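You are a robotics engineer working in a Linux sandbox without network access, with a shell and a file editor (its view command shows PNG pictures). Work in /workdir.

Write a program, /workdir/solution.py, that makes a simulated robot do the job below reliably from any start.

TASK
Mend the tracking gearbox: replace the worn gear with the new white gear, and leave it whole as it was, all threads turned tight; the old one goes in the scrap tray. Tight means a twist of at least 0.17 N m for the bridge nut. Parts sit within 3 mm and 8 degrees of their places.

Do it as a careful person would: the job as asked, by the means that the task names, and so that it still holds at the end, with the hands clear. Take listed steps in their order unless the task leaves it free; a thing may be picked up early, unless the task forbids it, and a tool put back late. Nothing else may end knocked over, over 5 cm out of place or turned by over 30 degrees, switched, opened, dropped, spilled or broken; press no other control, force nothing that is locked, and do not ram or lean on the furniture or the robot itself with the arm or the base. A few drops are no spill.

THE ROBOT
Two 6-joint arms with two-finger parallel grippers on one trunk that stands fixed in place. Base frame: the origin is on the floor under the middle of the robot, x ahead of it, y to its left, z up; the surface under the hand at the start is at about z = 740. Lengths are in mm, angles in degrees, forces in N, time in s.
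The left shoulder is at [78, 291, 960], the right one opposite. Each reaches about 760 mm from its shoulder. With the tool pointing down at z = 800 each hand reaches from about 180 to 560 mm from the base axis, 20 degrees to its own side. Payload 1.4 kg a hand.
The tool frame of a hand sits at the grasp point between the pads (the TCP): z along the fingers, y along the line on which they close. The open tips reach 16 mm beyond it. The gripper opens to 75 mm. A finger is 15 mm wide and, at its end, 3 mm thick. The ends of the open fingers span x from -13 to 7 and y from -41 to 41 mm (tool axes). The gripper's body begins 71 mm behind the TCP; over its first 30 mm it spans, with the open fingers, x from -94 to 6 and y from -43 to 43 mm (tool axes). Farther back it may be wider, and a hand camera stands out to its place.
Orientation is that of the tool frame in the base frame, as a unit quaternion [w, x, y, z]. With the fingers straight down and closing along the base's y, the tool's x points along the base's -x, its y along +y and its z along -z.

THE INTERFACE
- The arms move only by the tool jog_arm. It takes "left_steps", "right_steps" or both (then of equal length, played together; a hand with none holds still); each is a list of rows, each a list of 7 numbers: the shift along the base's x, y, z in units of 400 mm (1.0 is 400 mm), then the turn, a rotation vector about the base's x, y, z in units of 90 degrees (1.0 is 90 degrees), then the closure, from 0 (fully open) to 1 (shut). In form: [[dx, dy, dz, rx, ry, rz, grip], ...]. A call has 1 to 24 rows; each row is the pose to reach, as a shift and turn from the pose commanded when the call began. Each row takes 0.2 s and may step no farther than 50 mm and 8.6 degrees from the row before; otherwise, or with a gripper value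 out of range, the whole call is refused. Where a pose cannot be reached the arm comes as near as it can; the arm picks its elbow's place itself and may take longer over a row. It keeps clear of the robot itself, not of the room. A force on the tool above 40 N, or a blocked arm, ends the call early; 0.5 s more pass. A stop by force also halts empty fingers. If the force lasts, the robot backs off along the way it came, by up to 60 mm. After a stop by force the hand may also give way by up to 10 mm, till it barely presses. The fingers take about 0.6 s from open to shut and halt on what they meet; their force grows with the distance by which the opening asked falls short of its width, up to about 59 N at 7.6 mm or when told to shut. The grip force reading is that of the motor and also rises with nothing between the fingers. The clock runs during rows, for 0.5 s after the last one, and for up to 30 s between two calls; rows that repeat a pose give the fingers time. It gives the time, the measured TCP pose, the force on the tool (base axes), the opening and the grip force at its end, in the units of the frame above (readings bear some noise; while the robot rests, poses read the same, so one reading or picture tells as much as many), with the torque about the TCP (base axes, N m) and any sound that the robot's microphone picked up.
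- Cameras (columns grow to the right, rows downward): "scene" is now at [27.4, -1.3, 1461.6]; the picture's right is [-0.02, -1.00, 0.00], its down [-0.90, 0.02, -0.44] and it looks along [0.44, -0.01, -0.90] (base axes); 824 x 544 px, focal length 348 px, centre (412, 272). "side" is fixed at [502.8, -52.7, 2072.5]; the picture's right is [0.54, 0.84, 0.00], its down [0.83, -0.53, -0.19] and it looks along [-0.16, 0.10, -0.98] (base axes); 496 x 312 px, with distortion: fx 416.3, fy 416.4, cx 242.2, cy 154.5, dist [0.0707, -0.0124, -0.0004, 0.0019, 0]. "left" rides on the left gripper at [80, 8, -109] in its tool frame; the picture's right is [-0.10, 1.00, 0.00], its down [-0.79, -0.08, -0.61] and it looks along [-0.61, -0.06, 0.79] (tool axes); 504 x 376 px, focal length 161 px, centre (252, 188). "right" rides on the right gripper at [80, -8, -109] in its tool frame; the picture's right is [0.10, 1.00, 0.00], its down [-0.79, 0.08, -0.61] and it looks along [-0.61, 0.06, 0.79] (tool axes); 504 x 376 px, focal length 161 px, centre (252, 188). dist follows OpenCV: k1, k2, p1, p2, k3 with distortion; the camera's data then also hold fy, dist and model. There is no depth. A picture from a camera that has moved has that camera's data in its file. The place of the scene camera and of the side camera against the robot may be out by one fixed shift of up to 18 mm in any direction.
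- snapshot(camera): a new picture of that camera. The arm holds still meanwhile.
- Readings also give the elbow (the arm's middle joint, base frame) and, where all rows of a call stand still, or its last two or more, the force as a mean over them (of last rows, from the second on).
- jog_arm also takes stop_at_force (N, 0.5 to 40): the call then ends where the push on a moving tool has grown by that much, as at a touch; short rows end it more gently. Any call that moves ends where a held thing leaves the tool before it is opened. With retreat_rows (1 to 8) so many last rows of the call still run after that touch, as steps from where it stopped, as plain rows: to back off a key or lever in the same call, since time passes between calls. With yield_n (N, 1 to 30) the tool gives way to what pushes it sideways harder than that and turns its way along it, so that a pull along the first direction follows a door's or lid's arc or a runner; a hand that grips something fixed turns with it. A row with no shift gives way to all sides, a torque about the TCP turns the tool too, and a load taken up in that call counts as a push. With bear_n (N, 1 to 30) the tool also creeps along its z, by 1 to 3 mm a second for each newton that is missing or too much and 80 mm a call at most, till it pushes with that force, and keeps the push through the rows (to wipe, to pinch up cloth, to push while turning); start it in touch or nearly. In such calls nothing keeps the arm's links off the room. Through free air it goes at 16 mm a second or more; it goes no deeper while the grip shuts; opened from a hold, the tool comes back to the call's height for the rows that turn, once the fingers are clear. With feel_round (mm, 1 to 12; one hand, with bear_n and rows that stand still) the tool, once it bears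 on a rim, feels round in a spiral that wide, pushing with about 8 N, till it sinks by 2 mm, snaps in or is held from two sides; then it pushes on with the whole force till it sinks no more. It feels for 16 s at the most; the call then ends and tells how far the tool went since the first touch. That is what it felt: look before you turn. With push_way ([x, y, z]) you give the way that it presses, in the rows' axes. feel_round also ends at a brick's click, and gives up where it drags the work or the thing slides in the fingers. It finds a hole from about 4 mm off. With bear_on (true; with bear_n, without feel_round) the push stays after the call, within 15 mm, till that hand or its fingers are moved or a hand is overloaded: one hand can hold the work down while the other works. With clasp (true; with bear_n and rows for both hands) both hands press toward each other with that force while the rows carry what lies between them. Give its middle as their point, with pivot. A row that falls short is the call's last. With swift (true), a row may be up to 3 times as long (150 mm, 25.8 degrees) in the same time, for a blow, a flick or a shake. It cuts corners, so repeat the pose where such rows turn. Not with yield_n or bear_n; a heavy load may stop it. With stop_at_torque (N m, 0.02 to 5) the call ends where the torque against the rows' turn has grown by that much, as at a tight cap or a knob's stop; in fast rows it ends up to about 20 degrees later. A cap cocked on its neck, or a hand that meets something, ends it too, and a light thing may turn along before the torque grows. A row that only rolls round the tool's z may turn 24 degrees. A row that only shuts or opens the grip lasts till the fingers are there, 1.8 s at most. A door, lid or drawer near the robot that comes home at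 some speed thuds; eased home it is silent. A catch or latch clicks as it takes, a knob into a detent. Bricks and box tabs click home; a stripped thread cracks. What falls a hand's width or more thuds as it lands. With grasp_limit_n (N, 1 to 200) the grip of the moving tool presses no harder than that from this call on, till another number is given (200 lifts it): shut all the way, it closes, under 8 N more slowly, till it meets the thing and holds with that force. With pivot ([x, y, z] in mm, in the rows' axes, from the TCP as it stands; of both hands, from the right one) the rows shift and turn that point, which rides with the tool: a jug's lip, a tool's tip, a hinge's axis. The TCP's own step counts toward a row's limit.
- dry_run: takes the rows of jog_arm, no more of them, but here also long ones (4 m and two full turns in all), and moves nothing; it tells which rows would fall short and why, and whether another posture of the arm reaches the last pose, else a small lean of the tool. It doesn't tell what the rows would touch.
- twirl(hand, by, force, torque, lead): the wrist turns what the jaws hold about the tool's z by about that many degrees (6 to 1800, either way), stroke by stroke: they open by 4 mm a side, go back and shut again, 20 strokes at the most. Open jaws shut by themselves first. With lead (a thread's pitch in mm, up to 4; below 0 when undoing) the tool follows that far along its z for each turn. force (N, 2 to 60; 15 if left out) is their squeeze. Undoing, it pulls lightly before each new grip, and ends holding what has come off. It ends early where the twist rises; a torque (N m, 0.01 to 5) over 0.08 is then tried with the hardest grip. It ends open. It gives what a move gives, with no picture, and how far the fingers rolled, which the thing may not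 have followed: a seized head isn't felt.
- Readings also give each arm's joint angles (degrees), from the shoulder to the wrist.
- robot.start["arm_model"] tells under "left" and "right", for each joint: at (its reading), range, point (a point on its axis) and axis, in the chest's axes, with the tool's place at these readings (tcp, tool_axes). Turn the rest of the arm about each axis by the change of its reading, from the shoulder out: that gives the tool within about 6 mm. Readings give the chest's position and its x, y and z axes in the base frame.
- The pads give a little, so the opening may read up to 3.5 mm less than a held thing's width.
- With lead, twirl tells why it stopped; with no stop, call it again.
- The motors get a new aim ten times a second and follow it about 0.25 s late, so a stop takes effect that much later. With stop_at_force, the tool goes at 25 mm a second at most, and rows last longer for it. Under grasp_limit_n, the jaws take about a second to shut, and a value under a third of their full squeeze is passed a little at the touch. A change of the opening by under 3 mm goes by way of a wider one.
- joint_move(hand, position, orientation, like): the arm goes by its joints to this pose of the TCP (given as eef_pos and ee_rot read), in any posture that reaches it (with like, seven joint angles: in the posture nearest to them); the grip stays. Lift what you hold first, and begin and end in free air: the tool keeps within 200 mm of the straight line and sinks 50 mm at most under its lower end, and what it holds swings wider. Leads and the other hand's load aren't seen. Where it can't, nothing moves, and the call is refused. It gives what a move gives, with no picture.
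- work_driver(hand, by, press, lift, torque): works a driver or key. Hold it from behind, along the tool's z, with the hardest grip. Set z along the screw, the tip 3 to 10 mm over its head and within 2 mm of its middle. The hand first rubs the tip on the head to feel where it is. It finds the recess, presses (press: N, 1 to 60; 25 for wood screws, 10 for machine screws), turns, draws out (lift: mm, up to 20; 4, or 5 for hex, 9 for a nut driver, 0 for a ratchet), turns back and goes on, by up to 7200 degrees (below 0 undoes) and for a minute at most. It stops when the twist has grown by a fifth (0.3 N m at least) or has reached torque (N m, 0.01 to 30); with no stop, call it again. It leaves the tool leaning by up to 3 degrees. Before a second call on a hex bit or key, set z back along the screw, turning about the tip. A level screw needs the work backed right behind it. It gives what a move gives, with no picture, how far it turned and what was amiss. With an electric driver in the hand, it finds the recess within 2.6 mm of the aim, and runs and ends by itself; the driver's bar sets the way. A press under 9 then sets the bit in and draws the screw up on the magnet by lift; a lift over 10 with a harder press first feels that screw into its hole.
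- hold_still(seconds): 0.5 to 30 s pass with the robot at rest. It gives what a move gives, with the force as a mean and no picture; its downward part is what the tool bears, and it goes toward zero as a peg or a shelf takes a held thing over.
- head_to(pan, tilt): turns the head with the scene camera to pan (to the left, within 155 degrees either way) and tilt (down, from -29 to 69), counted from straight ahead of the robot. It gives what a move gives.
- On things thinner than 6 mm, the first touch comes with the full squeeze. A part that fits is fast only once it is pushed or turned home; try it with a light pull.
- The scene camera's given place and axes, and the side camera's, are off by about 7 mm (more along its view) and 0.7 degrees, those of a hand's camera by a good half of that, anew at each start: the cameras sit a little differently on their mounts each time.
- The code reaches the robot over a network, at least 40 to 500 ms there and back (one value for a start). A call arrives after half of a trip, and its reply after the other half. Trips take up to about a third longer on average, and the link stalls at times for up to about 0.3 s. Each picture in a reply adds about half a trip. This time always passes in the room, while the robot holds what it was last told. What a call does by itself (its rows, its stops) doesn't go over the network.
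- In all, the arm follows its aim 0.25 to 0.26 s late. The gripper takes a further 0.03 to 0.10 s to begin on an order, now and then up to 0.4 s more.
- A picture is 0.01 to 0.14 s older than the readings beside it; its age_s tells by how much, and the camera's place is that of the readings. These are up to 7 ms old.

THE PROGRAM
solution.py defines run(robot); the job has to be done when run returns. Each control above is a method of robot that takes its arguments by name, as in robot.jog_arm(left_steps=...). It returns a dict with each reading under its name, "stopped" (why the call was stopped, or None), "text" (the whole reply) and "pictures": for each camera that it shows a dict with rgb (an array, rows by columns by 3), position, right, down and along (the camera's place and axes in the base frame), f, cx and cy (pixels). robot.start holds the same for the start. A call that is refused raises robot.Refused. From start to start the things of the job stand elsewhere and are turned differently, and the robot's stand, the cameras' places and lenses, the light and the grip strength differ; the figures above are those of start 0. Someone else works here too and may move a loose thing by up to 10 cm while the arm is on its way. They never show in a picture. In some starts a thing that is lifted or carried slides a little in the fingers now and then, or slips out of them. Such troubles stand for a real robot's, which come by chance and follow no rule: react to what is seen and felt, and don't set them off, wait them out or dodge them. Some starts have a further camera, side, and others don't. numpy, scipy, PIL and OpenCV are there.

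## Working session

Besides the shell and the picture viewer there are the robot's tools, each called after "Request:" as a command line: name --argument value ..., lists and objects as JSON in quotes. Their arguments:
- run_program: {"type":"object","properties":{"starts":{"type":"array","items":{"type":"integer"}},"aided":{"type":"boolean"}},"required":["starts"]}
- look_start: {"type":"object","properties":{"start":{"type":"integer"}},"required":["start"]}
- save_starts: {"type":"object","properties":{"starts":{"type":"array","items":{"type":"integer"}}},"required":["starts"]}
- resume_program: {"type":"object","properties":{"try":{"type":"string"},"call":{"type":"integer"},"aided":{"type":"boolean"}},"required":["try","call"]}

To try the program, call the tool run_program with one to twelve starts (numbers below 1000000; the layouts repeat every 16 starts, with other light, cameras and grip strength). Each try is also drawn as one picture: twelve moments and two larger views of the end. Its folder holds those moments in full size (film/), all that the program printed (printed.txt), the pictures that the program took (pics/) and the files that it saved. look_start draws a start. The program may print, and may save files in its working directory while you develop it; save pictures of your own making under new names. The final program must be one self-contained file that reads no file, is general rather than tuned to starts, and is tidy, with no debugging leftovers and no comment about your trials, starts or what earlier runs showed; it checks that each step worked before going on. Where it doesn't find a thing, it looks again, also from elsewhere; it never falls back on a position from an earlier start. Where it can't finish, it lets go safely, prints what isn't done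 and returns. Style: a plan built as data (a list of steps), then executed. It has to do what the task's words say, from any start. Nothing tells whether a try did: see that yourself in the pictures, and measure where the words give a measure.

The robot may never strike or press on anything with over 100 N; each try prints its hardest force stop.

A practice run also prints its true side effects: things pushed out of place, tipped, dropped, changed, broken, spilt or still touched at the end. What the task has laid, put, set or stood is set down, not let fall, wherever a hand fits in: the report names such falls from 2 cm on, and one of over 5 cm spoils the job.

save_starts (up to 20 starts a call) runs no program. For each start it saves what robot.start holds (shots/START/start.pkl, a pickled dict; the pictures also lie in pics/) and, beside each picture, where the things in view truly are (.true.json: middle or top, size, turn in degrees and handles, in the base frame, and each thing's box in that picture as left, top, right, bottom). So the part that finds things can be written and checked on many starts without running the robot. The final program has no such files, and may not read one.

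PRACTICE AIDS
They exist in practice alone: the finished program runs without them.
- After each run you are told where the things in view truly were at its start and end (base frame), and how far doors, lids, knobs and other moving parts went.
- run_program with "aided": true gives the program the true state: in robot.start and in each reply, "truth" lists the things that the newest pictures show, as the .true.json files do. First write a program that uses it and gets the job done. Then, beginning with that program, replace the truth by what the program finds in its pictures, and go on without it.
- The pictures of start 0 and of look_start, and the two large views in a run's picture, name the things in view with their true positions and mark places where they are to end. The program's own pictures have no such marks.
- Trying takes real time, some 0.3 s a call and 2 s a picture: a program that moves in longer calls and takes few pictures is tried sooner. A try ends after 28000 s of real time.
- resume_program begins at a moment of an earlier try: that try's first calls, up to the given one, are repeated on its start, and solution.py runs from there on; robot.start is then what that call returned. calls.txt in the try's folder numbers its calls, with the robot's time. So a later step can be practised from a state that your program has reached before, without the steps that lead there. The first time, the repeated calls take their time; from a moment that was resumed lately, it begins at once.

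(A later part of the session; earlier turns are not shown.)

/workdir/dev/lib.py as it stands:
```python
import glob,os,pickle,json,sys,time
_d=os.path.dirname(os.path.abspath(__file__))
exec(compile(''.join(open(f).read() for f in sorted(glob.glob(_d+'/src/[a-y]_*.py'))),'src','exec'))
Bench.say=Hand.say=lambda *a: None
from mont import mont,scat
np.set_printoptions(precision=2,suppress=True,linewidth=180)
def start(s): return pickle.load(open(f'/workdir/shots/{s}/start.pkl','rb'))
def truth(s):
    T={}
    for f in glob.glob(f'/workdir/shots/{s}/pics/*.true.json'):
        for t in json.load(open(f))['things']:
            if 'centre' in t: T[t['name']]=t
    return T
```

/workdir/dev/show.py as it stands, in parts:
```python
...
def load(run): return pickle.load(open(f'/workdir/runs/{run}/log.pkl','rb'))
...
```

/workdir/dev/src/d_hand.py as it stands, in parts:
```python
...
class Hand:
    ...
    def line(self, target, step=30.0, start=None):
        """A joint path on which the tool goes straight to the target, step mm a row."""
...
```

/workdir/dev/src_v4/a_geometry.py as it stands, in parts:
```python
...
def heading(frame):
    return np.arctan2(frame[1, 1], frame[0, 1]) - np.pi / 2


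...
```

Request:
run_program --starts '[35,36,43,19,20,27,18,26,44,39]' --aided true

```text
start 35: the program ran to its end; ended at 1250 s after 844 calls; force stops 0; side effects: none; picture: runs/018_start35/film.png
truly, at the start (base frame, mm): white gear middle [390.0, 133.0, 757.0], turned 74.0 degrees; blue gear middle [525.0, 97.0, 800.0], turned -86.0 degrees; orange gear middle [525.0, 59.0, 809.0], turned -86.0 degrees; bridge plate middle [525.0, 110.0, 823.0], turned -90.0 degrees; bridge nut middle [525.0, 215.0, 833.0], turned -90.0 degrees; bridge nut middle [525.0, 5.0, 833.0], turned -90.0 degrees; worn gear middle [525.0, 134.0, 791.0], turned -86.0 degrees; scrap tray top [478.0, -175.0, 753.0], turned -97.0 degrees; gearbox chassis middle [525.0, 110.0, 794.0], turned -90.0 degrees; scrap tray middle [478.0, -175.0, 761.0], turned -97.0 degrees; gearbox board middle [555.0, 110.0, 749.0], turned -90.0 degrees
truly, at the end (base frame, mm): white gear middle [528.0, 134.0, 791.0], turned 82.0 degrees; blue gear middle [528.0, 96.0, 800.0], turned -85.0 degrees; orange gear middle [528.0, 59.0, 809.0], turned -87.0 degrees; bridge plate middle [528.0, 110.0, 823.0], turned -90.0 degrees; bridge nut middle [527.0, 215.0, 833.0], turned -63.0 degrees; bridge nut middle [528.0, 5.0, 833.0], turned -95.0 degrees; worn gear middle [479.0, -175.0, 762.0], turned -117.0 degrees; scrap tray top [478.0, -175.0, 753.0], turned -97.0 degrees; scrap tray middle [478.0, -175.0, 761.0], turned -97.0 degrees; gearbox chassis middle [528.0, 110.0, 794.0], turned -90.0 degrees; gearbox board middle [555.0, 110.0, 749.0], turned -90.0 degrees
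The gearbox is mended. 1250.3 None

start 36: the program ran to its end; ended at 1133 s after 754 calls; force stops 0; side effects: none; picture: runs/018_start36/film.png
truly, at the start (base frame, mm): white gear middle [354.0, 167.0, 758.0], turned 148.0 degrees; blue gear middle [475.0, 96.0, 800.0], turned -86.0 degrees; orange gear middle [475.0, 59.0, 809.0], turned -86.0 degrees; bridge plate middle [475.0, 110.0, 823.0], turned -90.0 degrees; bridge nut middle [475.0, 215.0, 833.0], turned -90.0 degrees; bridge nut middle [475.0, 5.0, 833.0], turned -90.0 degrees; worn gear middle [475.0, 134.0, 791.0], turned -86.0 degrees; scrap tray top [530.0, -120.0, 753.0], turned -90.0 degrees; gearbox chassis middle [475.0, 110.0, 794.0], turned -90.0 degrees; gearbox board middle [505.0, 110.0, 749.0], turned -90.0 degrees; scrap tray middle [530.0, -120.0, 761.0], turned -90.0 degrees
truly, at the end (base frame, mm): white gear middle [475.0, 134.0, 791.0], turned 149.0 degrees; blue gear middle [474.0, 96.0, 800.0], turned -88.0 degrees; orange gear middle [473.0, 59.0, 809.0], turned -87.0 degrees; bridge plate middle [473.0, 110.0, 823.0], turned -91.0 degrees; bridge nut middle [475.0, 215.0, 833.0], turned -65.0 degrees; bridge nut middle [472.0, 5.0, 833.0], turned -155.0 degrees; worn gear middle [531.0, -123.0, 762.0], turned -91.0 degrees; scrap tray top [530.0, -120.0, 753.0], turned -90.0 degrees; gearbox chassis middle [474.0, 110.0, 794.0], turned -91.0 degrees; gearbox board middle [505.0, 110.0, 749.0], turned -90.0 degrees; scrap tray middle [530.0, -120.0, 761.0], turned -90.0 degrees
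The gearbox is mended. 1132.8 [(99, 'the right nut is not between the fingers')]

start 43: the program ran to its end; ended at 1370 s after 945 calls; force stops 0; side effects: none; picture: runs/018_start43/film.png
truly, at the start (base frame, mm): white gear middle [392.0, -71.0, 757.0], turned -90.0 degrees; blue gear middle [525.0, 47.0, 800.0], turned -86.0 degrees; orange gear middle [525.0, 9.0, 809.0], turned -86.0 degrees; bridge plate middle [525.0, 60.0, 823.0], turned -90.0 degrees; bridge nut middle [525.0, 165.0, 833.0], turned -90.0 degrees; bridge nut middle [525.0, -45.0, 833.0], turned -90.0 degrees; worn gear middle [525.0, 84.0, 791.0], turned -86.0 degrees; scrap tray top [545.0, -153.0, 753.0], turned 148.0 degrees; scrap tray middle [545.0, -153.0, 761.0], turned 148.0 degrees; gearbox chassis middle [525.0, 60.0, 794.0], turned -90.0 degrees; gearbox board middle [555.0, 60.0, 749.0], turned -90.0 degrees
truly, at the end (base frame, mm): white gear middle [528.0, 85.0, 791.0], turned -69.0 degrees; blue gear middle [528.0, 47.0, 800.0], turned -86.0 degrees; orange gear middle [528.0, 10.0, 809.0], turned -85.0 degrees; bridge plate middle [528.0, 61.0, 823.0], turned -90.0 degrees; bridge nut middle [528.0, 166.0, 833.0], turned 1.0 degrees; bridge nut middle [529.0, -44.0, 833.0], turned 162.0 degrees; worn gear middle [549.0, -152.0, 762.0], turned -91.0 degrees; scrap tray top [545.0, -153.0, 753.0], turned 148.0 degrees; scrap tray middle [545.0, -153.0, 761.0], turned 148.0 degrees; gearbox chassis middle [528.0, 61.0, 794.0], turned -90.0 degrees
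The gearbox is mended. 1369.6 [(419, 'the fingers do not get round the white gear')]

start 19: the program ran to its end; ended at 1672 s after 1101 calls; force stops 0; side effects: none; picture: runs/018_start19/film.png
truly, at the start (base frame, mm): white gear middle [390.0, 133.0, 757.0], turned 74.0 degrees; blue gear middle [525.0, 96.0, 800.0], turned -86.0 degrees; orange gear middle [525.0, 59.0, 809.0], turned -86.0 degrees; bridge plate middle [525.0, 110.0, 823.0], turned -90.0 degrees; bridge nut middle [525.0, 215.0, 833.0], turned -90.0 degrees; bridge nut middle [525.0, 5.0, 833.0], turned -90.0 degrees; worn gear middle [525.0, 134.0, 791.0], turned -86.0 degrees; scrap tray top [478.0, -175.0, 753.0], turned -97.0 degrees; gearbox chassis middle [525.0, 110.0, 794.0], turned -90.0 degrees; scrap tray middle [478.0, -175.0, 761.0], turned -97.0 degrees; gearbox board middle [555.0, 110.0, 749.0], turned -90.0 degrees
truly, at the end (base frame, mm): white gear middle [528.0, 134.0, 791.0], turned 82.0 degrees; blue gear middle [528.0, 96.0, 800.0], turned -89.0 degrees; orange gear middle [528.0, 59.0, 809.0], turned -88.0 degrees; bridge plate middle [528.0, 110.0, 823.0], turned -90.0 degrees; bridge nut middle [528.0, 215.0, 833.0], turned 158.0 degrees; bridge nut middle [528.0, 5.0, 833.0], turned -122.0 degrees; worn gear middle [478.0, -175.0, 762.0], turned -114.0 degrees; scrap tray top [478.0, -175.0, 753.0], turned -97.0 degrees; scrap tray middle [478.0, -175.0, 761.0], turned -97.0 degrees; gearbox chassis middle [528.0, 110.0, 794.0], turned -90.0 degrees; gearbox board middle [555.0, 110.0, 749.0], turned -90.0 degrees
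The gearbox is mended. 1671.7 [(128, 'the right nut is not between the fingers'), (624, 'the left nut is not between the fingers'), (707, 'the left nut is not where it was')]

start 20: the program ran to its end; ended at 1371 s after 843 calls; force stops 0; side effects: none; picture: runs/018_start20/film.png
truly, at the start (base frame, mm): white gear middle [354.0, 167.0, 758.0], turned 148.0 degrees; blue gear middle [475.0, 96.0, 800.0], turned -86.0 degrees; orange gear middle [475.0, 59.0, 809.0], turned -86.0 degrees; bridge plate middle [475.0, 110.0, 823.0], turned -90.0 degrees; bridge nut middle [475.0, 215.0, 833.0], turned -90.0 degrees; bridge nut middle [475.0, 5.0, 833.0], turned -90.0 degrees; worn gear middle [475.0, 134.0, 791.0], turned -86.0 degrees; scrap tray top [530.0, -120.0, 753.0], turned -90.0 degrees; gearbox chassis middle [475.0, 110.0, 794.0], turned -90.0 degrees; gearbox board middle [505.0, 110.0, 749.0], turned -90.0 degrees; scrap tray middle [530.0, -120.0, 761.0], turned -90.0 degrees
truly, at the end (base frame, mm): white gear middle [476.0, 134.0, 791.0], turned 150.0 degrees; blue gear middle [476.0, 97.0, 800.0], turned -83.0 degrees; orange gear middle [475.0, 59.0, 809.0], turned -86.0 degrees; bridge plate middle [476.0, 110.0, 823.0], turned -91.0 degrees; bridge nut middle [477.0, 215.0, 833.0], turned -61.0 degrees; bridge nut middle [474.0, 5.0, 833.0], turned 70.0 degrees; worn gear middle [531.0, -124.0, 762.0], turned -92.0 degrees; scrap tray top [530.0, -120.0, 753.0], turned -90.0 degrees; gearbox chassis middle [475.0, 110.0, 794.0], turned -91.0 degrees; gearbox board middle [505.0, 110.0, 749.0], turned -90.0 degrees; scrap tray middle [530.0, -120.0, 761.0], turned -90.0 degrees
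The gearbox is mended. 1370.8 [(585, 'the right nut is not where it was')]

start 27: the program ran to its end; ended at 423 s after 253 calls; force stops 0; side effects: none; picture: runs/018_start27/film.png
truly, at the start (base frame, mm): white gear middle [392.0, -71.0, 757.0], turned -90.0 degrees; blue gear middle [525.0, 46.0, 800.0], turned -86.0 degrees; orange gear middle [525.0, 9.0, 809.0], turned -86.0 degrees; bridge plate middle [525.0, 60.0, 823.0], turned -90.0 degrees; bridge nut middle [525.0, 165.0, 833.0], turned -90.0 degrees; bridge nut middle [525.0, -45.0, 833.0], turned -90.0 degrees; worn gear middle [525.0, 84.0, 791.0], turned -86.0 degrees; scrap tray top [545.0, -153.0, 753.0], turned 148.0 degrees; gearbox chassis middle [525.0, 60.0, 794.0], turned -90.0 degrees; scrap tray middle [545.0, -153.0, 761.0], turned 148.0 degrees; gearbox board middle [555.0, 60.0, 749.0], turned -90.0 degrees
truly, at the end (base frame, mm): white gear middle [392.0, -71.0, 757.0], turned -90.0 degrees; blue gear middle [525.0, 46.0, 800.0], turned -86.0 degrees; orange gear middle [526.0, 9.0, 809.0], turned -86.0 degrees; bridge plate middle [525.0, 60.0, 823.0], turned -90.0 degrees; bridge nut middle [525.0, 165.0, 833.0], turned -90.0 degrees; bridge nut middle [546.0, -49.0, 787.0], turned -132.0 degrees; worn gear middle [525.0, 84.0, 791.0], turned -86.0 degrees; scrap tray top [545.0, -153.0, 753.0], turned 148.0 degrees; scrap tray middle [545.0, -153.0, 761.0], turned 148.0 degrees; gearbox chassis middle [525.0, 60.0, 794.0], turned -90.0 degrees
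Not done: undo the right nut and lay it aside; undo the left nut and lay it aside; take the plate off; take the orange gear off; take the blue gear off; put the worn gear in the scrap tray; fit the wh 422.6 [(114, 'the right nut is not between the fingers'), (134, 'the right nut cannot be moved to a free spot'), (154, 'the right nut cannot be moved to a free spot'), (172, 'the right nut cannot be moved to a free spot'), (193, 'the right nut cannot be moved to a free spot'), (207, 'the right nut cannot be moved to a free spot'), (225, 'the right nut cannot be moved to a free spot'), (247, 'the right nut cannot be moved to a free spot')]

start 18: the program ran to its end; ended at 1291 s after 749 calls; force stops 0; side effects: none; picture: runs/018_start18/film.png
truly, at the start (base frame, mm): white gear middle [425.0, -208.0, 758.0], turned -56.0 degrees; blue gear middle [475.0, -4.0, 800.0], turned -86.0 degrees; orange gear middle [475.0, -41.0, 809.0], turned -86.0 degrees; bridge plate middle [475.0, 10.0, 823.0], turned -90.0 degrees; bridge nut middle [475.0, 115.0, 833.0], turned -90.0 degrees; bridge nut middle [475.0, -95.0, 833.0], turned -90.0 degrees; worn gear middle [475.0, 34.0, 791.0], turned -86.0 degrees; scrap tray top [530.0, -220.0, 753.0], turned -90.0 degrees; scrap tray middle [530.0, -220.0, 761.0], turned -90.0 degrees; gearbox chassis middle [475.0, 10.0, 794.0], turned -90.0 degrees; gearbox board middle [505.0, 10.0, 749.0], turned -90.0 degrees
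truly, at the end (base frame, mm): white gear middle [479.0, 34.0, 791.0], turned -64.0 degrees; blue gear middle [479.0, -3.0, 800.0], turned -90.0 degrees; orange gear middle [480.0, -41.0, 809.0], turned -87.0 degrees; bridge plate middle [480.0, 10.0, 823.0], turned -90.0 degrees; bridge nut middle [478.0, 115.0, 833.0], turned -41.0 degrees; bridge nut middle [479.0, -95.0, 833.0], turned 78.0 degrees; worn gear middle [530.0, -219.0, 762.0], turned -83.0 degrees; scrap tray top [530.0, -220.0, 753.0], turned -90.0 degrees; scrap tray middle [530.0, -220.0, 761.0], turned -90.0 degrees; gearbox chassis middle [479.0, 10.0, 794.0], turned -90.0 degrees
The gearbox is mended. 1290.5 None

start 26: the program ran to its end; ended at 1514 s after 788 calls; force stops 0; side effects: none; picture: runs/018_start26/film.png
truly, at the start (base frame, mm): white gear middle [369.0, 103.0, 758.0], turned 28.0 degrees; blue gear middle [475.0, -3.0, 800.0], turned -86.0 degrees; orange gear middle [475.0, -41.0, 809.0], turned -86.0 degrees; bridge plate middle [475.0, 10.0, 823.0], turned -90.0 degrees; bridge nut middle [475.0, 115.0, 833.0], turned -90.0 degrees; bridge nut middle [475.0, -95.0, 833.0], turned -90.0 degrees; worn gear middle [475.0, 34.0, 791.0], turned -86.0 degrees; scrap tray top [530.0, -220.0, 753.0], turned -90.0 degrees; gearbox chassis middle [475.0, 10.0, 794.0], turned -90.0 degrees; gearbox board middle [505.0, 10.0, 749.0], turned -90.0 degrees; scrap tray middle [530.0, -220.0, 761.0], turned -90.0 degrees
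truly, at the end (base frame, mm): white gear middle [477.0, 34.0, 791.0], turned 12.0 degrees; blue gear middle [477.0, -3.0, 800.0], turned -79.0 degrees; orange gear middle [477.0, -41.0, 809.0], turned -89.0 degrees; bridge plate middle [477.0, 10.0, 823.0], turned -91.0 degrees; bridge nut middle [477.0, 115.0, 833.0], turned -41.0 degrees; bridge nut middle [476.0, -95.0, 833.0], turned 78.0 degrees; worn gear middle [528.0, -220.0, 762.0], turned -99.0 degrees; scrap tray top [530.0, -220.0, 753.0], turned -90.0 degrees; scrap tray middle [530.0, -220.0, 761.0], turned -90.0 degrees; gearbox chassis middle [477.0, 10.0, 794.0], turned -90.0 degrees
The gearbox is mended. 1513.4 [(341, 'the blue gear is not where it was')]

start 44: the program ran to its end; ended at 1236 s after 973 calls; force stops 0; side effects: none; picture: runs/018_start44/film.png
truly, at the start (base frame, mm): white gear middle [242.0, -35.0, 757.0], turned 159.0 degrees; blue gear middle [375.0, -4.0, 800.0], turned -86.0 degrees; orange gear middle [375.0, -41.0, 809.0], turned -86.0 degrees; bridge plate middle [375.0, 10.0, 823.0], turned -90.0 degrees; bridge nut middle [375.0, 115.0, 833.0], turned -90.0 degrees; bridge nut middle [375.0, -95.0, 833.0], turned -90.0 degrees; worn gear middle [375.0, 34.0, 791.0], turned -86.0 degrees; scrap tray top [320.0, -253.0, 753.0], turned -158.0 degrees; scrap tray middle [320.0, -253.0, 761.0], turned -158.0 degrees; gearbox chassis middle [375.0, 10.0, 794.0], turned -90.0 degrees; gearbox board middle [405.0, 10.0, 749.0], turned -90.0 degrees; yellow lead middle [563.0, -448.0, 743.0]; gearbox leaflet middle [691.0, -15.0, 873.0], turned -93.0 degrees
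truly, at the end (base frame, mm): white gear middle [377.0, 34.0, 791.0], turned 137.0 degrees; blue gear middle [376.0, -4.0, 800.0], turned -86.0 degrees; orange gear middle [376.0, -41.0, 809.0], turned -87.0 degrees; bridge plate middle [377.0, 9.0, 823.0], turned -91.0 degrees; bridge nut middle [377.0, 115.0, 833.0], turned -42.0 degrees; bridge nut middle [375.0, -95.0, 833.0], turned 72.0 degrees; worn gear middle [319.0, -253.0, 762.0], turned -122.0 degrees; scrap tray top [320.0, -253.0, 753.0], turned -158.0 degrees; scrap tray middle [320.0, -253.0, 761.0], turned -158.0 degrees; gearbox chassis middle [376.0, 10.0, 794.0], turned -91.0 degrees; gearbox board middle [405.0, 10.0, 749.0], turned -90.0 degrees; yellow lead middle [563.0, -448.0, 743.0]
The gearbox is mended. 1235.9 None

start 39: the program ran to its end; ended at 1188 s after 738 calls; force stops 0; side effects: none; picture: runs/018_start39/film.png
truly, at the start (base frame, mm): white gear middle [300.0, -59.0, 758.0], turned 24.0 degrees; blue gear middle [425.0, 147.0, 800.0], turned -86.0 degrees; orange gear middle [425.0, 109.0, 809.0], turned -86.0 degrees; bridge plate middle [425.0, 160.0, 823.0], turned -90.0 degrees; bridge nut middle [425.0, 265.0, 833.0], turned -90.0 degrees; bridge nut middle [425.0, 55.0, 833.0], turned -90.0 degrees; worn gear middle [425.0, 184.0, 791.0], turned -86.0 degrees; scrap tray top [480.0, -70.0, 753.0], turned -90.0 degrees; gearbox chassis middle [425.0, 160.0, 794.0], turned -90.0 degrees; gearbox board middle [455.0, 160.0, 749.0], turned -90.0 degrees; scrap tray middle [480.0, -70.0, 761.0], turned -90.0 degrees; gearbox leaflet middle [738.0, 163.0, 873.0], turned -93.0 degrees
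truly, at the end (base frame, mm): white gear middle [424.0, 184.0, 791.0], turned 63.0 degrees; blue gear middle [424.0, 146.0, 800.0], turned -87.0 degrees; orange gear middle [423.0, 109.0, 809.0], turned -87.0 degrees; bridge plate middle [423.0, 161.0, 823.0], turned -90.0 degrees; bridge nut middle [425.0, 265.0, 833.0], turned -58.0 degrees; bridge nut middle [423.0, 55.0, 833.0], turned -34.0 degrees; worn gear middle [480.0, -71.0, 762.0], turned -111.0 degrees; scrap tray top [480.0, -70.0, 753.0], turned -90.0 degrees; gearbox chassis middle [424.0, 160.0, 794.0], turned -91.0 degrees; gearbox board middle [455.0, 160.0, 749.0], turned -90.0 degrees; scrap tray middle [480.0, -70.0, 761.0], turned -90.0 degrees; yellow lead middle [613.0, -298.0, 743.0]
The gearbox is mended. 1188.4 None
```

```bash
cd /workdir/dev; cat > t37.py <<'EOF'
import re,sys
for run in sys.argv[1:]:
    last=None; line=[]
    for l in open(f'/workdir/runs/{run}/trace.txt'):
        m=re.match(r'\s+(\d+) torque (\w+) nut (\S+) (\S+) (\S+) tips (\S+) ([LR]) gap (\S+) Fz (\S+) Mz (\S+) \| true \[.*?(\d+)\] yaw (\S+)',l)
        if not m: continue
        n=int(m[1]); op=float(m[8])>30
        if line and op and not lastop: print(run[4:],' '.join(line),end); line=[]
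        if not line: line=['%s %s c%s:'%(m[2][0],m[7],m[5])]
        line.append('%s%d/%.0f'%('o' if op else '',round(100*float(m[10])),float(m[6]))); lastop=op; end='-> c%s z%s yaw %s'%(m[5],m[11],m[12])
    if line: print(run[4:],' '.join(line),end)
EOF
python3 t37.py 018_start{35,36,43,19,20,18,26,44,39}
```

```text
start35 l L c0.45: o1/8 o0/2 o3/7 10/7 7/7 10/7 7/7 11/7 8/7 7/7 6/7 7/6 11/6 9/6 6/6 7/7 12/7 7/7 9/7 -> c0.14 z85 yaw 4
start35 l L c0.11: o7/8 o3/4 8/4 8/4 3/4 10/4 15/3 12/4 21/4 25/4 35/4 33/4 41/4 -> c-0.08 z84 yaw -63
start35 r L c0.4: o2/-2 o7/7 14/7 7/7 9/7 6/7 7/7 8/7 11/7 7/7 7/7 5/7 7/7 3/7 -> c0.13 z85 yaw -31
start35 r L c0.1: o2/-1 o0/10 o6/5 9/6 6/6 9/6 9/6 13/6 17/6 20/6 23/6 28/6 32/6 38/6 -> c-0.08 z84 yaw -95
start36 l L c0.45: o2/9 o0/4 4/3 5/2 8/2 6/2 8/2 6/3 9/3 8/3 4/3 7/2 7/2 10/2 6/2 1/2 -> c0.12 z85 yaw -2
start36 l L c0.1: o3/6 o4/5 4/5 5/5 8/5 6/5 14/5 18/5 21/5 25/5 29/5 32/5 40/5 -> c-0.08 z84 yaw -65
start36 r L c0.4: o6/2 o5/4 10/4 9/4 8/4 9/4 4/4 10/4 7/4 8/4 3/3 10/4 9/4 6/4 3/4 -> c0.08 z85 yaw -107
start36 r L c0.06: o4/4 o6/4 6/4 8/4 13/5 18/5 21/5 29/4 38/5 42/5 -> c-0.07 z84 yaw -155
start43 l L c0.45: o3/8 o8/5 6/4 9/4 7/4 9/4 7/4 7/4 11/4 9/4 4/4 6/4 7/4 6/4 4/4 -> c0.14 z85 yaw 67
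start43 l L c0.11: o5/5 o-1/3 o6/3 o-1/3 o2/5 9/5 10/5 9/5 5/5 8/5 8/5 19/5 27/5 30/5 38/5 -> c-0.08 z84 yaw 0
start43 r R c0.4: o4/-0 o1/8 o1/5 8/5 5/5 5/5 9/5 6/5 6/5 11/5 11/5 5/5 9/5 5/5 11/5 7/5 4/5 7/5 -> c0.08 z85 yaw -144
start43 r R c0.05: o5/-0 o3/8 o2/6 5/6 2/6 13/6 6/6 12/6 15/6 23/6 27/6 28/6 32/6 37/6 -> c-0.11 z84 yaw 162
start19 l L c0.45: o3/7 o-1/6 6/6 8/6 7/6 2/6 6/5 5/5 9/6 7/6 7/6 8/6 9/6 7/5 6/6 -> c0.14 z85 yaw -139
start19 l L c0.11: o4/5 o6/7 o7/4 6/5 8/5 4/5 8/5 13/5 25/4 28/4 34/4 42/4 -> c-0.06 z84 yaw 157
start19 r L c0.4: o3/-1 o1/5 4/6 11/6 6/6 6/6 7/6 8/6 6/6 4/6 5/5 3/5 1/5 8/6 -> c0.13 z85 yaw -49
start19 r L c0.1: o4/2 o3/7 o5/4 9/4 10/4 8/4 9/4 15/4 13/4 18/4 20/4 20/4 24/4 29/4 36/4 45/4 -> c-0.1 z84 yaw -122
start20 l L c2.22: o0/8 o5/4 9/4 10/4 14/4 7/3 12/3 6/3 9/3 9/3 9/3 9/4 7/4 7/4 12/4 9/3 5/3 -> c1.89 z86 yaw -87
start20 l L c0.4: o2/6 o4/5 8/5 8/5 5/5 5/5 10/5 8/5 11/5 6/4 5/4 11/5 7/5 9/5 9/5 -> c0.09 z84 yaw -20
start20 l L c0.06: o7/6 o3/6 8/6 11/6 15/6 22/6 23/6 28/6 32/6 43/6 -> c-0.05 z84 yaw -61
start20 r L c0.4: o6/1 o1/4 8/4 4/5 6/5 7/4 6/5 8/5 4/4 8/4 8/4 7/5 4/5 6/4 4/4 -> c0.08 z85 yaw 121
start20 r L c0.06: o5/6 o3/6 8/5 7/5 14/5 14/5 10/5 24/5 26/5 31/5 22/5 30/5 36/5 46/5 -> c-0.12 z84 yaw 70
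start18 l L c0.6: o1/8 o3/7 o0/6 12/6 10/6 11/6 6/6 9/6 8/6 7/6 7/6 8/6 7/6 7/6 6/6 11/6 5/6 4/6 -> c0.3 z85 yaw 83
start18 l L c0.27: o4/4 o4/5 3/6 8/6 7/6 6/6 11/5 5/6 9/6 8/5 10/6 7/6 13/6 15/6 18/5 22/6 25/6 36/5 39/5 -> c-0.08 z84 yaw -41
start18 r R c0.4: o2/7 o4/7 o4/6 7/5 9/5 8/5 8/5 3/5 5/5 5/4 6/5 10/5 6/5 6/5 8/5 7/5 -> c0.08 z84 yaw 126
start18 r R c0.06: o1/7 o5/6 2/6 4/6 11/6 18/5 24/5 19/6 26/5 35/5 38/5 -> c-0.08 z84 yaw 78
start26 l L c0.45: o-2/8 o2/7 9/6 6/6 8/6 8/6 8/6 6/6 5/6 9/6 10/6 3/6 6/6 4/6 9/6 7/6 7/6 10/6 -> c0.12 z85 yaw 17
start26 l L c0.09: o3/4 o2/7 o1/4 4/4 10/4 10/4 8/4 11/4 10/4 9/4 20/4 21/4 31/4 35/4 -> c-0.07 z84 yaw -41
start26 r R c0.4: o4/8 o1/6 7/6 4/6 6/6 5/6 4/6 6/6 8/6 8/6 8/6 8/6 8/6 9/6 9/6 -> c0.08 z84 yaw 126
start26 r R c0.06: o4/5 o0/7 7/7 10/7 12/7 11/6 15/6 21/7 23/7 23/7 30/7 34/7 36/7 -> c-0.09 z84 yaw 79
start44 l L c0.45: o2/7 o2/5 9/4 11/4 6/4 3/4 8/5 4/4 6/4 5/4 4/4 5/4 8/4 9/4 7/4 7/4 -> c0.12 z85 yaw 20
start44 l L c0.1: o-2/4 o0/6 9/6 6/6 7/6 11/6 9/6 12/6 15/6 15/6 18/6 24/6 24/6 31/6 36/6 -> c-0.07 z84 yaw -42
start44 r R c3.28: o0/9 o2/5 7/5 8/5 13/5 9/5 5/5 5/5 6/5 10/5 5/5 3/5 6/5 5/5 7/5 8/5 8/4 -> c2.95 z87 yaw 68
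start44 r R c0.82: o5/4 o3/8 o3/7 6/6 6/6 11/6 4/6 10/6 9/6 8/6 4/6 7/6 9/6 8/6 10/6 4/6 -> c0.5 z85 yaw -94
start44 r R c0.4: o4/6 o7/5 4/5 5/4 0/5 7/5 9/5 8/4 10/4 6/4 10/4 9/4 5/4 6/4 2/4 -> c0.08 z84 yaw 115
start44 r R c0.06: o6/6 o2/5 5/5 9/5 16/5 18/5 18/5 25/5 32/5 38/5 -> c-0.05 z84 yaw 73
start39 l L c0.45: o4/6 o1/3 o5/5 6/6 10/6 8/5 10/6 5/6 7/5 2/5 14/5 5/5 6/5 7/5 2/5 6/5 10/5 -> c0.12 z85 yaw 4
start39 l L c0.1: o2/6 o5/4 6/5 8/5 9/5 8/5 12/5 21/5 28/5 33/5 36/5 -> c-0.08 z84 yaw -58
start39 r L c2.06: o2/3 o5/5 6/5 7/5 8/5 7/5 6/5 10/5 6/5 6/4 9/4 1/4 3/4 6/4 7/4 -> c1.74 z86 yaw -109
start39 r L c0.53: o4/7 o1/6 6/6 4/6 5/6 8/6 6/6 7/6 4/6 8/6 1/6 2/6 8/6 3/6 4/6 -> c0.21 z85 yaw 62
start39 r L c0.18: o5/7 o4/4 4/4 6/4 3/4 7/4 2/4 8/4 6/4 10/4 19/4 23/4 25/4 35/4 38/4 -> c-0.09 z84 yaw -34
```

```bash
cd /workdir/runs; grep -v " true  \| home " 018_start27/trace.txt | sed -n '1,200p' | cut -c1-210 | grep -n "" | sed -n '30,75p'
```

```text
30:  88 on pin right nut 0.94 [ 0.   0.1  4.2  0.   0.  -0. ] R gap 37.8 Fz -1 Mz 0.00 | true [   0 -105   89] yaw 4 tilt 0 err [-0.   0.  -0.3] mytilt 0.0
31:  89 stroke right nut 4.66 True tips 9.36 R gap 23.4 Fz -0 Mz -0.02 | true [   0 -105   89] yaw 144 tilt 0 err [-0.   0.   0.1] mytilt 0.0
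32:  93 on pin right nut 0.88 [ 0.1  0.1  4.6  0.   0.  -0. ] R gap 37.4 Fz -0 Mz 0.00 | true [   0 -105   89] yaw 143 tilt 0 err [-0.   0.   0.1] mytilt 0.0
33:  94 stroke right nut 5.05 True tips 10.63 R gap 23.8 Fz -0 Mz -0.10 | true [   0 -105   89] yaw -76 tilt 0 err [-0.   0.   0.4] mytilt 0.0
34:  98 on pin right nut 0.95 [ 0.  0.  5.  0.  0. -0.] R gap 37.8 Fz -2 Mz 0.03 | true [   0 -105   89] yaw -76 tilt 0 err [-0.   0.   0.4] mytilt 0.0
35:  99 stroke right nut 5.43 True tips 16.74 R gap 23.8 Fz 0 Mz -0.10 | true [   0 -105   90] yaw 62 tilt 0 err [-0.   0.  -0.2] mytilt 0.0
36:  103 on pin right nut 0.95 [ 0.   0.1  5.4  0.   0.  -0. ] R gap 37.8 Fz -1 Mz 0.02 | true [   1 -105   90] yaw 63 tilt 0 err [-1.   0.  -0.2] mytilt 0.0
37:  104 stroke right nut 5.82 True tips 15.69 R gap 23.4 Fz 0 Mz -0.11 | true [   1 -105   90] yaw -157 tilt 0 err [-1.   0.   0.2] mytilt 0.0
38:  108 on pin right nut 0.92 [ 0.   0.1  5.8  0.   0.  -0. ] R gap 37.4 Fz -2 Mz 0.03 | true [   1 -105   90] yaw -157 tilt 0 err [-1.   0.   0.2] mytilt 0.0
39:  109 stroke right nut 6.21 True tips 15.8 R gap 23.8 Fz 0 Mz -0.07 | true [   0 -105   91] yaw -16 tilt 1 err [-0.   0.  -0.6] mytilt 0.0
40:  113 on pin right nut 0.0 [ 0.   0.   6.3  0.  -0.  -0. ] R gap 37.8 Fz -2 Mz 0.01 | true [  21 -109   38] yaw -132 tilt 180 err [-21.    4.   52.4] mytilt 0.0
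41:  114 stroke right nut 6.41 True tips 10.51 R gap 4.9 Fz 1 Mz -0.15 | true [  21 -109   38] yaw -132 tilt 180 err [-21.    4.   52.4] mytilt 0.0
42:TROUBLE 114 Trouble('the right nut is not between the fingers')
43:MARK trouble: call 114, sim 170 s, real 370 s
44:  120 review  414 0.92 [ 0.4 -0.1  0.   0.   0.   0.3] L gap 74.9 Fz 1 Mz 0.03 | chassis moved [0. 0. 0.] yaw 0 tilt 0
45:  123 hunt right nut span 400 score 1.21 rival 0.56 | true [  21 -109   38] yaw -132 tilt 180 err [-3.2 -2.1  8. ] mytilt 115.9
46:  127 hunt right nut span 70 score 1.39 rival 1.03 | true [  21 -109   38] yaw -132 tilt 180 err [ 0.1 -0.7 -0. ] mytilt 180.0
47:  134 hunt right nut span 70 score 1.85 rival 1.80 | true [  21 -109   38] yaw -132 tilt 180 err [-0.7 -4.1  3.9] mytilt 7.5
48:TROUBLE 134 Trouble('the right nut cannot be moved to a free spot')
49:MARK trouble: call 134, sim 199 s, real 429 s
50:  141 review  415 0.92 [ 0.4 -0.1  0.   0.   0.   0.3] L gap 74.9 Fz 1 Mz 0.03 | chassis moved [0. 0. 0.] yaw 0 tilt 0
51:  145 hunt right nut span 400 score 1.21 rival 1.07 | true [  21 -109   38] yaw -132 tilt 180 err [  8.9   1.4 -10.8] mytilt 97.5
52:  148 hunt right nut span 70 score 1.13 rival 0.52 | true [  21 -109   38] yaw -132 tilt 180 err [8.7 4.1 0. ] mytilt 180.0
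53:  154 hunt right nut span 70 score 1.72 rival 1.66 | true [  21 -109   38] yaw -132 tilt 180 err [ 0.5 -0.1  0. ] mytilt 180.0
54:TROUBLE 154 Trouble('the right nut cannot be moved to a free spot')
55:MARK trouble: call 154, sim 238 s, real 486 s
56:  160 review  414 0.92 [ 0.4 -0.1  0.   0.   0.   0.3] L gap 74.9 Fz 1 Mz 0.03 | chassis moved [0. 0. 0.] yaw 0 tilt 0
57:  164 hunt right nut span 400 score 1.20 rival 0.91 | true [  21 -109   38] yaw -132 tilt 180 err [  8.4   0.3 -10.8] mytilt 94.9
58:  167 hunt right nut span 70 score 1.43 rival 0.45 | true [  21 -109   38] yaw -132 tilt 180 err [ 0.   0.3 -0.1] mytilt 180.0
59:  172 hunt right nut span 70 score 1.89 rival 1.86 | true [  21 -109   38] yaw -132 tilt 180 err [-0.2 -2.1 -0. ] mytilt 0.0
60:TROUBLE 172 Trouble('the right nut cannot be moved to a free spot')
61:MARK trouble: call 172, sim 271 s, real 538 s
62:  179 review  412 0.92 [ 0.4 -0.1  0.   0.   0.   0.3] L gap 74.9 Fz 1 Mz 0.03 | chassis moved [0. 0. 0.] yaw 0 tilt 0
63:  183 hunt right nut span 400 score 1.28 rival 0.05 | true [  21 -109   38] yaw -132 tilt 180 err [-4.4 -6.7  6.9] mytilt 94.3
64:  187 hunt right nut span 70 score 1.25 rival 0.45 | true [  21 -109   38] yaw -132 tilt 180 err [  9.2   1.2 -11.1] mytilt 98.3
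65:  193 hunt right nut span 70 score 1.92 rival 1.88 | true [  21 -109   38] yaw -132 tilt 180 err [ 0.1 -1.7 -0. ] mytilt 0.0
66:TROUBLE 193 Trouble('the right nut cannot be moved to a free spot')
67:MARK trouble: call 193, sim 308 s, real 597 s
68:  201 review  420 0.93 [ 0.4 -0.1  0.   0.   0.   0.3] L gap 74.9 Fz 1 Mz 0.03 | chassis moved [0. 0. 0.] yaw 0 tilt 0
69:  204 hunt right nut span 400 score 1.38 rival 1.34 | true [  21 -109   38] yaw -132 tilt 180 err [ 5.4  2.6 -7.7] mytilt 128.9
70:  207 hunt right nut span 70 score 1.15 rival 0.38 | true [  21 -109   38] yaw -132 tilt 180 err [ 7.5  3.8 -9.8] mytilt 132.8
71:TROUBLE 207 Trouble('the right nut cannot be moved to a free spot')
72:MARK trouble: call 207, sim 337 s, real 637 s
73:  214 review  416 0.92 [ 0.4 -0.1  0.   0.   0.   0.3] L gap 74.9 Fz 1 Mz 0.03 | chassis moved [0. 0. 0.] yaw 0 tilt 0
74:  217 hunt right nut span 400 score 1.22 rival 1.21 | true [  21 -109   38] yaw -132 tilt 180 err [  7.8   5.1 -10.7] mytilt 127.4
75:  220 hunt right nut span 70 score 1.04 rival 0.29 | true [  21 -109   38] yaw -132 tilt 180 err [-3.4 -5.3  4.9] mytilt 90.0
```

```bash
cd /workdir/runs; for s in 36 19; do echo == $s; grep -v " true  \| home " 018_start$s/trace.txt | grep -B12 -A14 -m1 TROUBLE | cut -c1-190; done; cat ../dev/t34.py
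```

```text
== 36
  76 on pin right nut 0.66 [ 0.  -0.1  4.9  0.   0.   0. ] L gap 37.7 Fz 0 Mz -0.01 | true [   0 -105   89] yaw 171 tilt 0 err [-0.  -0.   0.1] mytilt 0.0
  77 stroke right nut 5.2 True tips 8.59 L gap 23.8 Fz 0 Mz -0.13 | true [   0 -105   90] yaw -20 tilt 0 err [-0.  -0.  -0.4] mytilt 0.0
  81 on pin right nut 0.64 [ 0.  -0.   5.3 -0.  -0.   0. ] L gap 37.7 Fz 1 Mz 0.02 | true [   0 -105   90] yaw -20 tilt 0 err [-0.  -0.  -0.4] mytilt 0.0
  82 stroke right nut 5.67 True tips 4.44 L gap 23.5 Fz 0 Mz -0.08 | true [  -1 -105   90] yaw 151 tilt 0 err [ 1.  -0.   0.1] mytilt 0.0
  86 on pin right nut 0.53 [ 0.   0.   5.8  0.  -0.   0. ] L gap 37.4 Fz -0 Mz 0.01 | true [  -1 -105   90] yaw 151 tilt 0 err [ 1.  -0.   0.1] mytilt 0.0
  87 stroke right nut 6.14 True tips 7.48 L gap 23.8 Fz -1 Mz -0.07 | true [   0 -105   95] yaw -38 tilt 1 err [-0.  -0.  -4.6] mytilt 0.0
  91 on pin right nut 0.62 [ 0.  -0.   6.5  0.   0.  -0. ] L gap 37.7 Fz -1 Mz 0.02 | true [   0 -105   90] yaw -37 tilt 0 err [-0.  -0.   0.4] mytilt 0.0
  92 stroke right nut 6.38 True tips 7.09 L gap 23.8 Fz 1 Mz -0.08 | true [   0 -105   90] yaw 47 tilt 0 err [-0.  -0.   0.4] mytilt 0.0
  93 pull right nut 5.12 L gap 23.8 Fz -3 Mz 0.01 | true [  -1 -105   96] yaw 47 tilt 0 err [ 0.4  0.1 -0.5] mytilt 0.5
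  98 on pin right nut 0.66 [ 0.  -0.   6.1  0.   0.   0. ] L gap 37.7 Fz -0 Mz 0.02 | true [   0 -105   90] yaw 47 tilt 0 err [-0.  -0.   0.4] mytilt 0.0
   NOTE 99 stopped in row 6 (left hand): the held thing left the tool; the commanded pose is now the measured one
  99 stroke right nut 6.61 False tips 14.86 L gap 0.0 Fz 1 Mz 0.00 | true [  -1 -105   90] yaw 43 tilt 0 err [ 1.  -0.   0.4] mytilt 0.0
TROUBLE 99 Trouble('the right nut is not between the fingers')
MARK trouble: call 99, sim 159 s, real 348 s
  106 review  377 0.92 [-1.1 -0.1  0.   0.   0.  -0.5] L gap 13.9 Fz 1 Mz -0.04 | chassis moved [-1.  0.  0.] yaw -1 tilt 0
  110 hunt right nut span 400 score 1.81 rival 1.72 | true [  -1 -105   90] yaw 43 tilt 0 err [ 1.  -0.2  0.4] mytilt 0.0
  113 hunt right nut span 70 score 1.83 rival 1.56 | true [  -1 -105   90] yaw 43 tilt 0 err [ 1.  -0.2  0.3] mytilt 0.0
  118 reach right nut [  0.7   0.5 -34.2  -0.1  -0.5   0.1] L gap 38.1 Fz 2 Mz -0.02 | true [  -1 -105   90] yaw 43 tilt 0 err [ 1. -0.  0.] mytilt 0.0
  124 reach right nut [-0.5 -1.  -0.9 -0.1 -0.1  0.1] L gap 38.1 Fz 2 Mz -0.02 | true [  -1 -105   90] yaw 43 tilt 0 err [ 1. -0.  0.] mytilt 0.0
  127 on pin right nut 0.76 [-0.   0.1  5.8 -0.   0.   0. ] L gap 38.1 Fz -1 Mz -0.04 | true [  -1 -105   90] yaw 43 tilt 0 err [ 1. -0.  0.] mytilt 0.0
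  130 on pin right nut 0.99 [ 0.  -0.1  5.9 -0.  -0.  -0. ] L gap 38.1 Fz -1 Mz 0.01 | true [  -1 -105   90] yaw 43 tilt 0 err [ 1. -0.  0.] mytilt 0.0
  131 stroke right nut 6.05 True tips 7.95 L gap 23.5 Fz -2 Mz -0.07 | true [  -1 -105   92] yaw -157 tilt 1 err [ 1.  -0.  -1.6] mytilt 0.0
  134 on pin right nut 0.97 [ 0.1 -0.   5.9  0.  -0.   0. ] L gap 37.7 Fz -0 Mz 0.06 | true [  -1 -105   90] yaw -158 tilt 0 err [ 1.  -0.   0.4] mytilt 0.0
  135 stroke right nut 6.27 True tips 5.12 L gap 23.5 Fz 2 Mz -0.12 | true [  -1 -105   90] yaw -78 tilt 0 err [ 1.  -0.   0.4] mytilt 0.0
  136 pull right nut 7.17 L gap 23.5 Fz -2 Mz -0.02 | true [  -2 -105   97] yaw -78 tilt 1 err [1.8 0.9 0.5] mytilt 0.4
  140 hold right nut 1.0 [-0.1 -0.  -0.   0.   0.  -0. ] 1.0 [ 0.2 -0.  -0.3  0.   0.7 -0. ] L gap 23.5 Fz -2 Mz 0.00 | true [  -2 -104  134] yaw -78 tilt 0 err [ 1.7  0.4 -0.3] mytilt 0.4
  144 hold right nut 0.77 [-0.3  0.  -0.   0.   0.  -0. ] 0.0 [-0.1  0.  -0.   0.   1.1 -0. ] L gap 23.5 Fz 1 Mz 0.01 | true [-81 103  35] yaw -56 tilt 1 err [-2.  -1.6 -0.2] mytilt 0.4
== 19
  97 on pin right nut 0.6 [ 0.   0.   5.5 -0.   0.   0. ] L gap 37.8 Fz 0 Mz 0.00 | true [   1 -105   89] yaw 149 tilt 0 err [-1.  -0.   0.1] mytilt 0.0
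  98 stroke right nut 4.99 True tips 7.74 L gap 23.9 Fz -2 Mz -0.12 | true [   1 -105   89] yaw -91 tilt 0 err [-1.  -0.   0.4] mytilt 0.0
  102 on pin right nut 0.51 [-0.1  0.   5.6 -0.   0.  -0. ] L gap 37.8 Fz -1 Mz 0.05 | true [   1 -105   89] yaw -91 tilt 0 err [-1.  -0.   0.4] mytilt 0.0
  103 stroke right nut 5.32 True tips 11.31 L gap 23.7 Fz 1 Mz -0.07 | true [   1 -105   90] yaw 28 tilt 0 err [-1.  -0.  -0.3] mytilt 0.0
  106 on pin right nut 0.57 [ 0.  0.  6. -0.  0. -0.] L gap 37.8 Fz -1 Mz 0.04 | true [   1 -105   90] yaw 28 tilt 0 err [-1.  -0.  -0.3] mytilt 0.0
  107 stroke right nut 5.66 True tips 8.62 L gap 23.9 Fz -0 Mz -0.10 | true [   1 -105   90] yaw 148 tilt 0 err [-1.  -0.   0.1] mytilt 0.0
  111 on pin right nut 0.58 [-0.   0.   6.5 -0.   0.   0. ] L gap 37.8 Fz -1 Mz 0.05 | true [   1 -105   90] yaw 148 tilt 0 err [-1.  -0.   0.1] mytilt 0.0
  112 stroke right nut 5.99 True tips 9.64 L gap 23.7 Fz -2 Mz -0.07 | true [   1 -105   90] yaw -92 tilt 0 err [-1.  -0.   0.4] mytilt 0.0
  116 on pin right nut 0.6 [ 0.   0.   6.7 -0.   0.   0. ] L gap 37.8 Fz -1 Mz 0.02 | true [   1 -105   90] yaw -92 tilt 0 err [-1.  -0.   0.4] mytilt 0.0
  117 stroke right nut 6.16 True tips 10.91 L gap 23.7 Fz 2 Mz -0.07 | true [   0 -106   90] yaw -32 tilt 0 err [0.  1.  0.4] mytilt 0.0
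  118 pull right nut 7.65 L gap 23.7 Fz -3 Mz -0.04 | true [  -1 -105   97] yaw -32 tilt 0 err [0.7 1.4 0.9] mytilt 0.7
  121 hold right nut 0.53 [-0.7  0.  -0.1 -0.  -0.   0. ] 0.0 [-0.9  0.   0.2 -0.  -0.4  0. ] L gap 23.7 Fz -2 Mz 0.00 | true [  -2 -104  119] yaw -32 tilt 1 err [0.3 2.3 0.8] mytilt 1.6
TROUBLE 128 Trouble('the right nut is not between the fingers')
MARK trouble: call 128, sim 182 s, real 401 s
   NOTE 129 stopped in row 1 (left hand): the held thing left the tool; the commanded pose is now the measured one
  134 review  393 0.89 [ 0.8 -0.3  0.1  0.   0.   0.5] L gap 14.1 Fz 1 Mz -0.03 | chassis moved [1. 0. 0.] yaw 0 tilt 0
  137 hunt right nut span 400 score 1.51 rival 1.36 | true [-106  -38    7] yaw -40 tilt 0 err [-0.2 -0.1  5.4] mytilt 89.9
  140 hunt right nut span 70 score 1.84 rival 1.60 | true [-106  -38    7] yaw -40 tilt 0 err [-0.1 -0.1  0.4] mytilt 0.0
MARK 2 undo the right nut and lay it aside: call 140, sim 200 s, real 432 s
  146 reach left nut [  1.   -0.9 -36.7   0.    0.2   0.2] L gap 38.0 Fz 1 Mz -0.03 | true [ -1 105  84] yaw -90 tilt 0 err [ 1.  -0.   0.4] mytilt 0.0
  150 reach left nut [-1.  -0.  -0.6  0.  -0.  -0.1] L gap 38.0 Fz 1 Mz -0.03 | true [ -1 105  84] yaw -90 tilt 0 err [ 1.  -0.   0.4] mytilt 0.0
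  154 on pin left nut 0.93 [-0.1  0.  -0.1 -0.   0.   0. ] L gap 38.0 Fz -1 Mz -0.04 | true [ -1 105  84] yaw -90 tilt 0 err [ 1.  -0.   0.4] mytilt 0.0
  157 on pin left nut 0.83 [-0.   0.  -0.4 -0.   0.  -0. ] L gap 38.0 Fz -0 Mz -0.01 | true [ -1 105  84] yaw -90 tilt 0 err [ 1.  -0.   0.4] mytilt 0.0
  158 stroke left nut 0.56 True tips 3.85 L gap 23.3 Fz 0 Mz -0.09 | true [ -1 105  85] yaw 110 tilt 0 err [ 1. -0. -0.] mytilt 0.0
  161 on pin left nut 0.9 [ 0.1 -0.   0.2 -0.   0.   0. ] L gap 37.4 Fz -1 Mz 0.01 | true [ -1 105  85] yaw 111 tilt 0 err [ 1. -0. -0.] mytilt 0.0
  162 stroke left nut 1.11 True tips 3.91 L gap 23.3 Fz 0 Mz -0.04 | true [ -1 105  86] yaw -48 tilt 0 err [ 1.  -0.  -0.5] mytilt 0.0
  165 on pin left nut 0.84 [ 0.1 -0.   0.9  0.   0.   0. ] L gap 37.4 Fz -1 Mz 0.04 | true [ -1 105  86] yaw -48 tilt 0 err [ 1.  -0.  -0.5] mytilt 0.0
from show import *
for run,a,b in (('016_start35',826,842),('016_start43',821,828),('016_start36',677,688),('016_start34',732,741)):
    L=load(run); print(run)
    for n,name,kw,r in L['log']:
        if a<=n<=b and name=='jog_arm':
            s='left' if 'left_steps' in kw else 'right'
            q=r[s+'_ee_rot']; R=Rotation.from_quat(q[1:]+q[:1]).as_matrix()
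            print('  ',n,s[0],np.array(r[s+'_eef_pos']),'lean %.0f yaw %.1f'%(np.degrees(np.arccos(-R[2,2])),np.degrees(heading(R))),'F',np.array(r[s+'_force']),'M',np.array(r[s+'_moment']),'g',r[s+'_finger_gap'],np.array(r[s+'_joint angles'])[[0,1,3,4,5,6]])
```

```bash
cd /workdir/dev; cat > t38.py <<'EOF'
from show import *
run,a,b=sys.argv[1],int(sys.argv[2]),int(sys.argv[3])
L=load(run); s=None
for n,name,kw,r in L['log']:
    if name=='jog_arm': s='left' if 'left_steps' in kw else 'right'
    if a<=n<=b and name!='dry_run':
        q=r[s+'_ee_rot']; R=Rotation.from_quat(q[1:]+q[:1]).as_matrix()
        T=[(t['centre'],t['yaw'],t['tilt']) for t in r.get('truth') or [] if t['name']==(sys.argv[4] if len(sys.argv)>4 else 'bridge nut')]
        tip=np.array(r[s+'_eef_pos'])+R@[-1,0,15]
        print(n,name[:4],len(kw.get(s+'_steps',[])),'t%.1f'%r['time'],s[0],'tip',tip.round(1),'lean %.0f yaw %.0f'%(np.degrees(np.arccos(-R[2,2])),np.degrees(heading(R))),'F',np.array(r[s+'_force']).round(),'g',r[s+'_finger_gap'],np.array(r[s+'_joint angles'])[[0,1,3,4,5,6]].round(),T, r.get('stopped') or '')
EOF
python3 t38.py 018_start27 94 114 | cut -c1-260; sed -n 105,114p ../runs/018_start27/calls.txt | cut -c1-200
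```

```text
94 jog_ 8 t140.5 r tip [532.  -31.7 847.5] lean 28 yaw -259 F [-12.  -4.  -0.] g 23.8 [ 26.  58.  46.  63.  65. -74.] [([525.0, 165.0, 833.0], -90.0, 0), ([525.0, -45.0, 838.0], -76.0, 0)] 
95 jog_ 9 t143.2 r tip [523.3 -31.9 843. ] lean 25 yaw -39 F [-3. -2. -1.] g 37.8 [ 33.  58.  46.  64. 112.  71.] [([525.0, 165.0, 833.0], -90.0, 0), ([525.0, -45.0, 838.0], -76.0, 0)] 
96 hold 0 t144.2 r tip [523.5 -31.3 843.6] lean 25 yaw -39 F [-8. -5. -1.] g 37.8 [ 33.  58.  46.  64. 112.  71.] [([525.0, 165.0, 833.0], -90.0, 0), ([525.0, -45.0, 838.0], -76.0, 0)] 
97 hold 0 t145.3 r tip [523.5 -31.2 843.6] lean 25 yaw -39 F [-7. -6. -2.] g 37.8 [ 33.  58.  46.  64. 112.  71.] [([525.0, 165.0, 833.0], -90.0, 0), ([525.0, -45.0, 838.0], -76.0, 0)] 
105 157.9 s jog_arm
106 159.0 s hold_still
107 160.0 s hold_still
108 160.1 s snapshot
109 162.6 s jog_arm
110 165.3 s jog_arm
111 166.4 s hold_still
112 167.4 s hold_still
113 167.5 s snapshot
114 169.6 s jog_armTraceback (most recent call last):
  File "/workdir/dev/t38.py", line 7, in <module>
    q=r[s+'_ee_rot']; R=Rotation.from_quat(q[1:]+q[:1]).as_matrix()
      ~^^^^^^^^^^^^^
KeyError: 'right_ee_rot'
```

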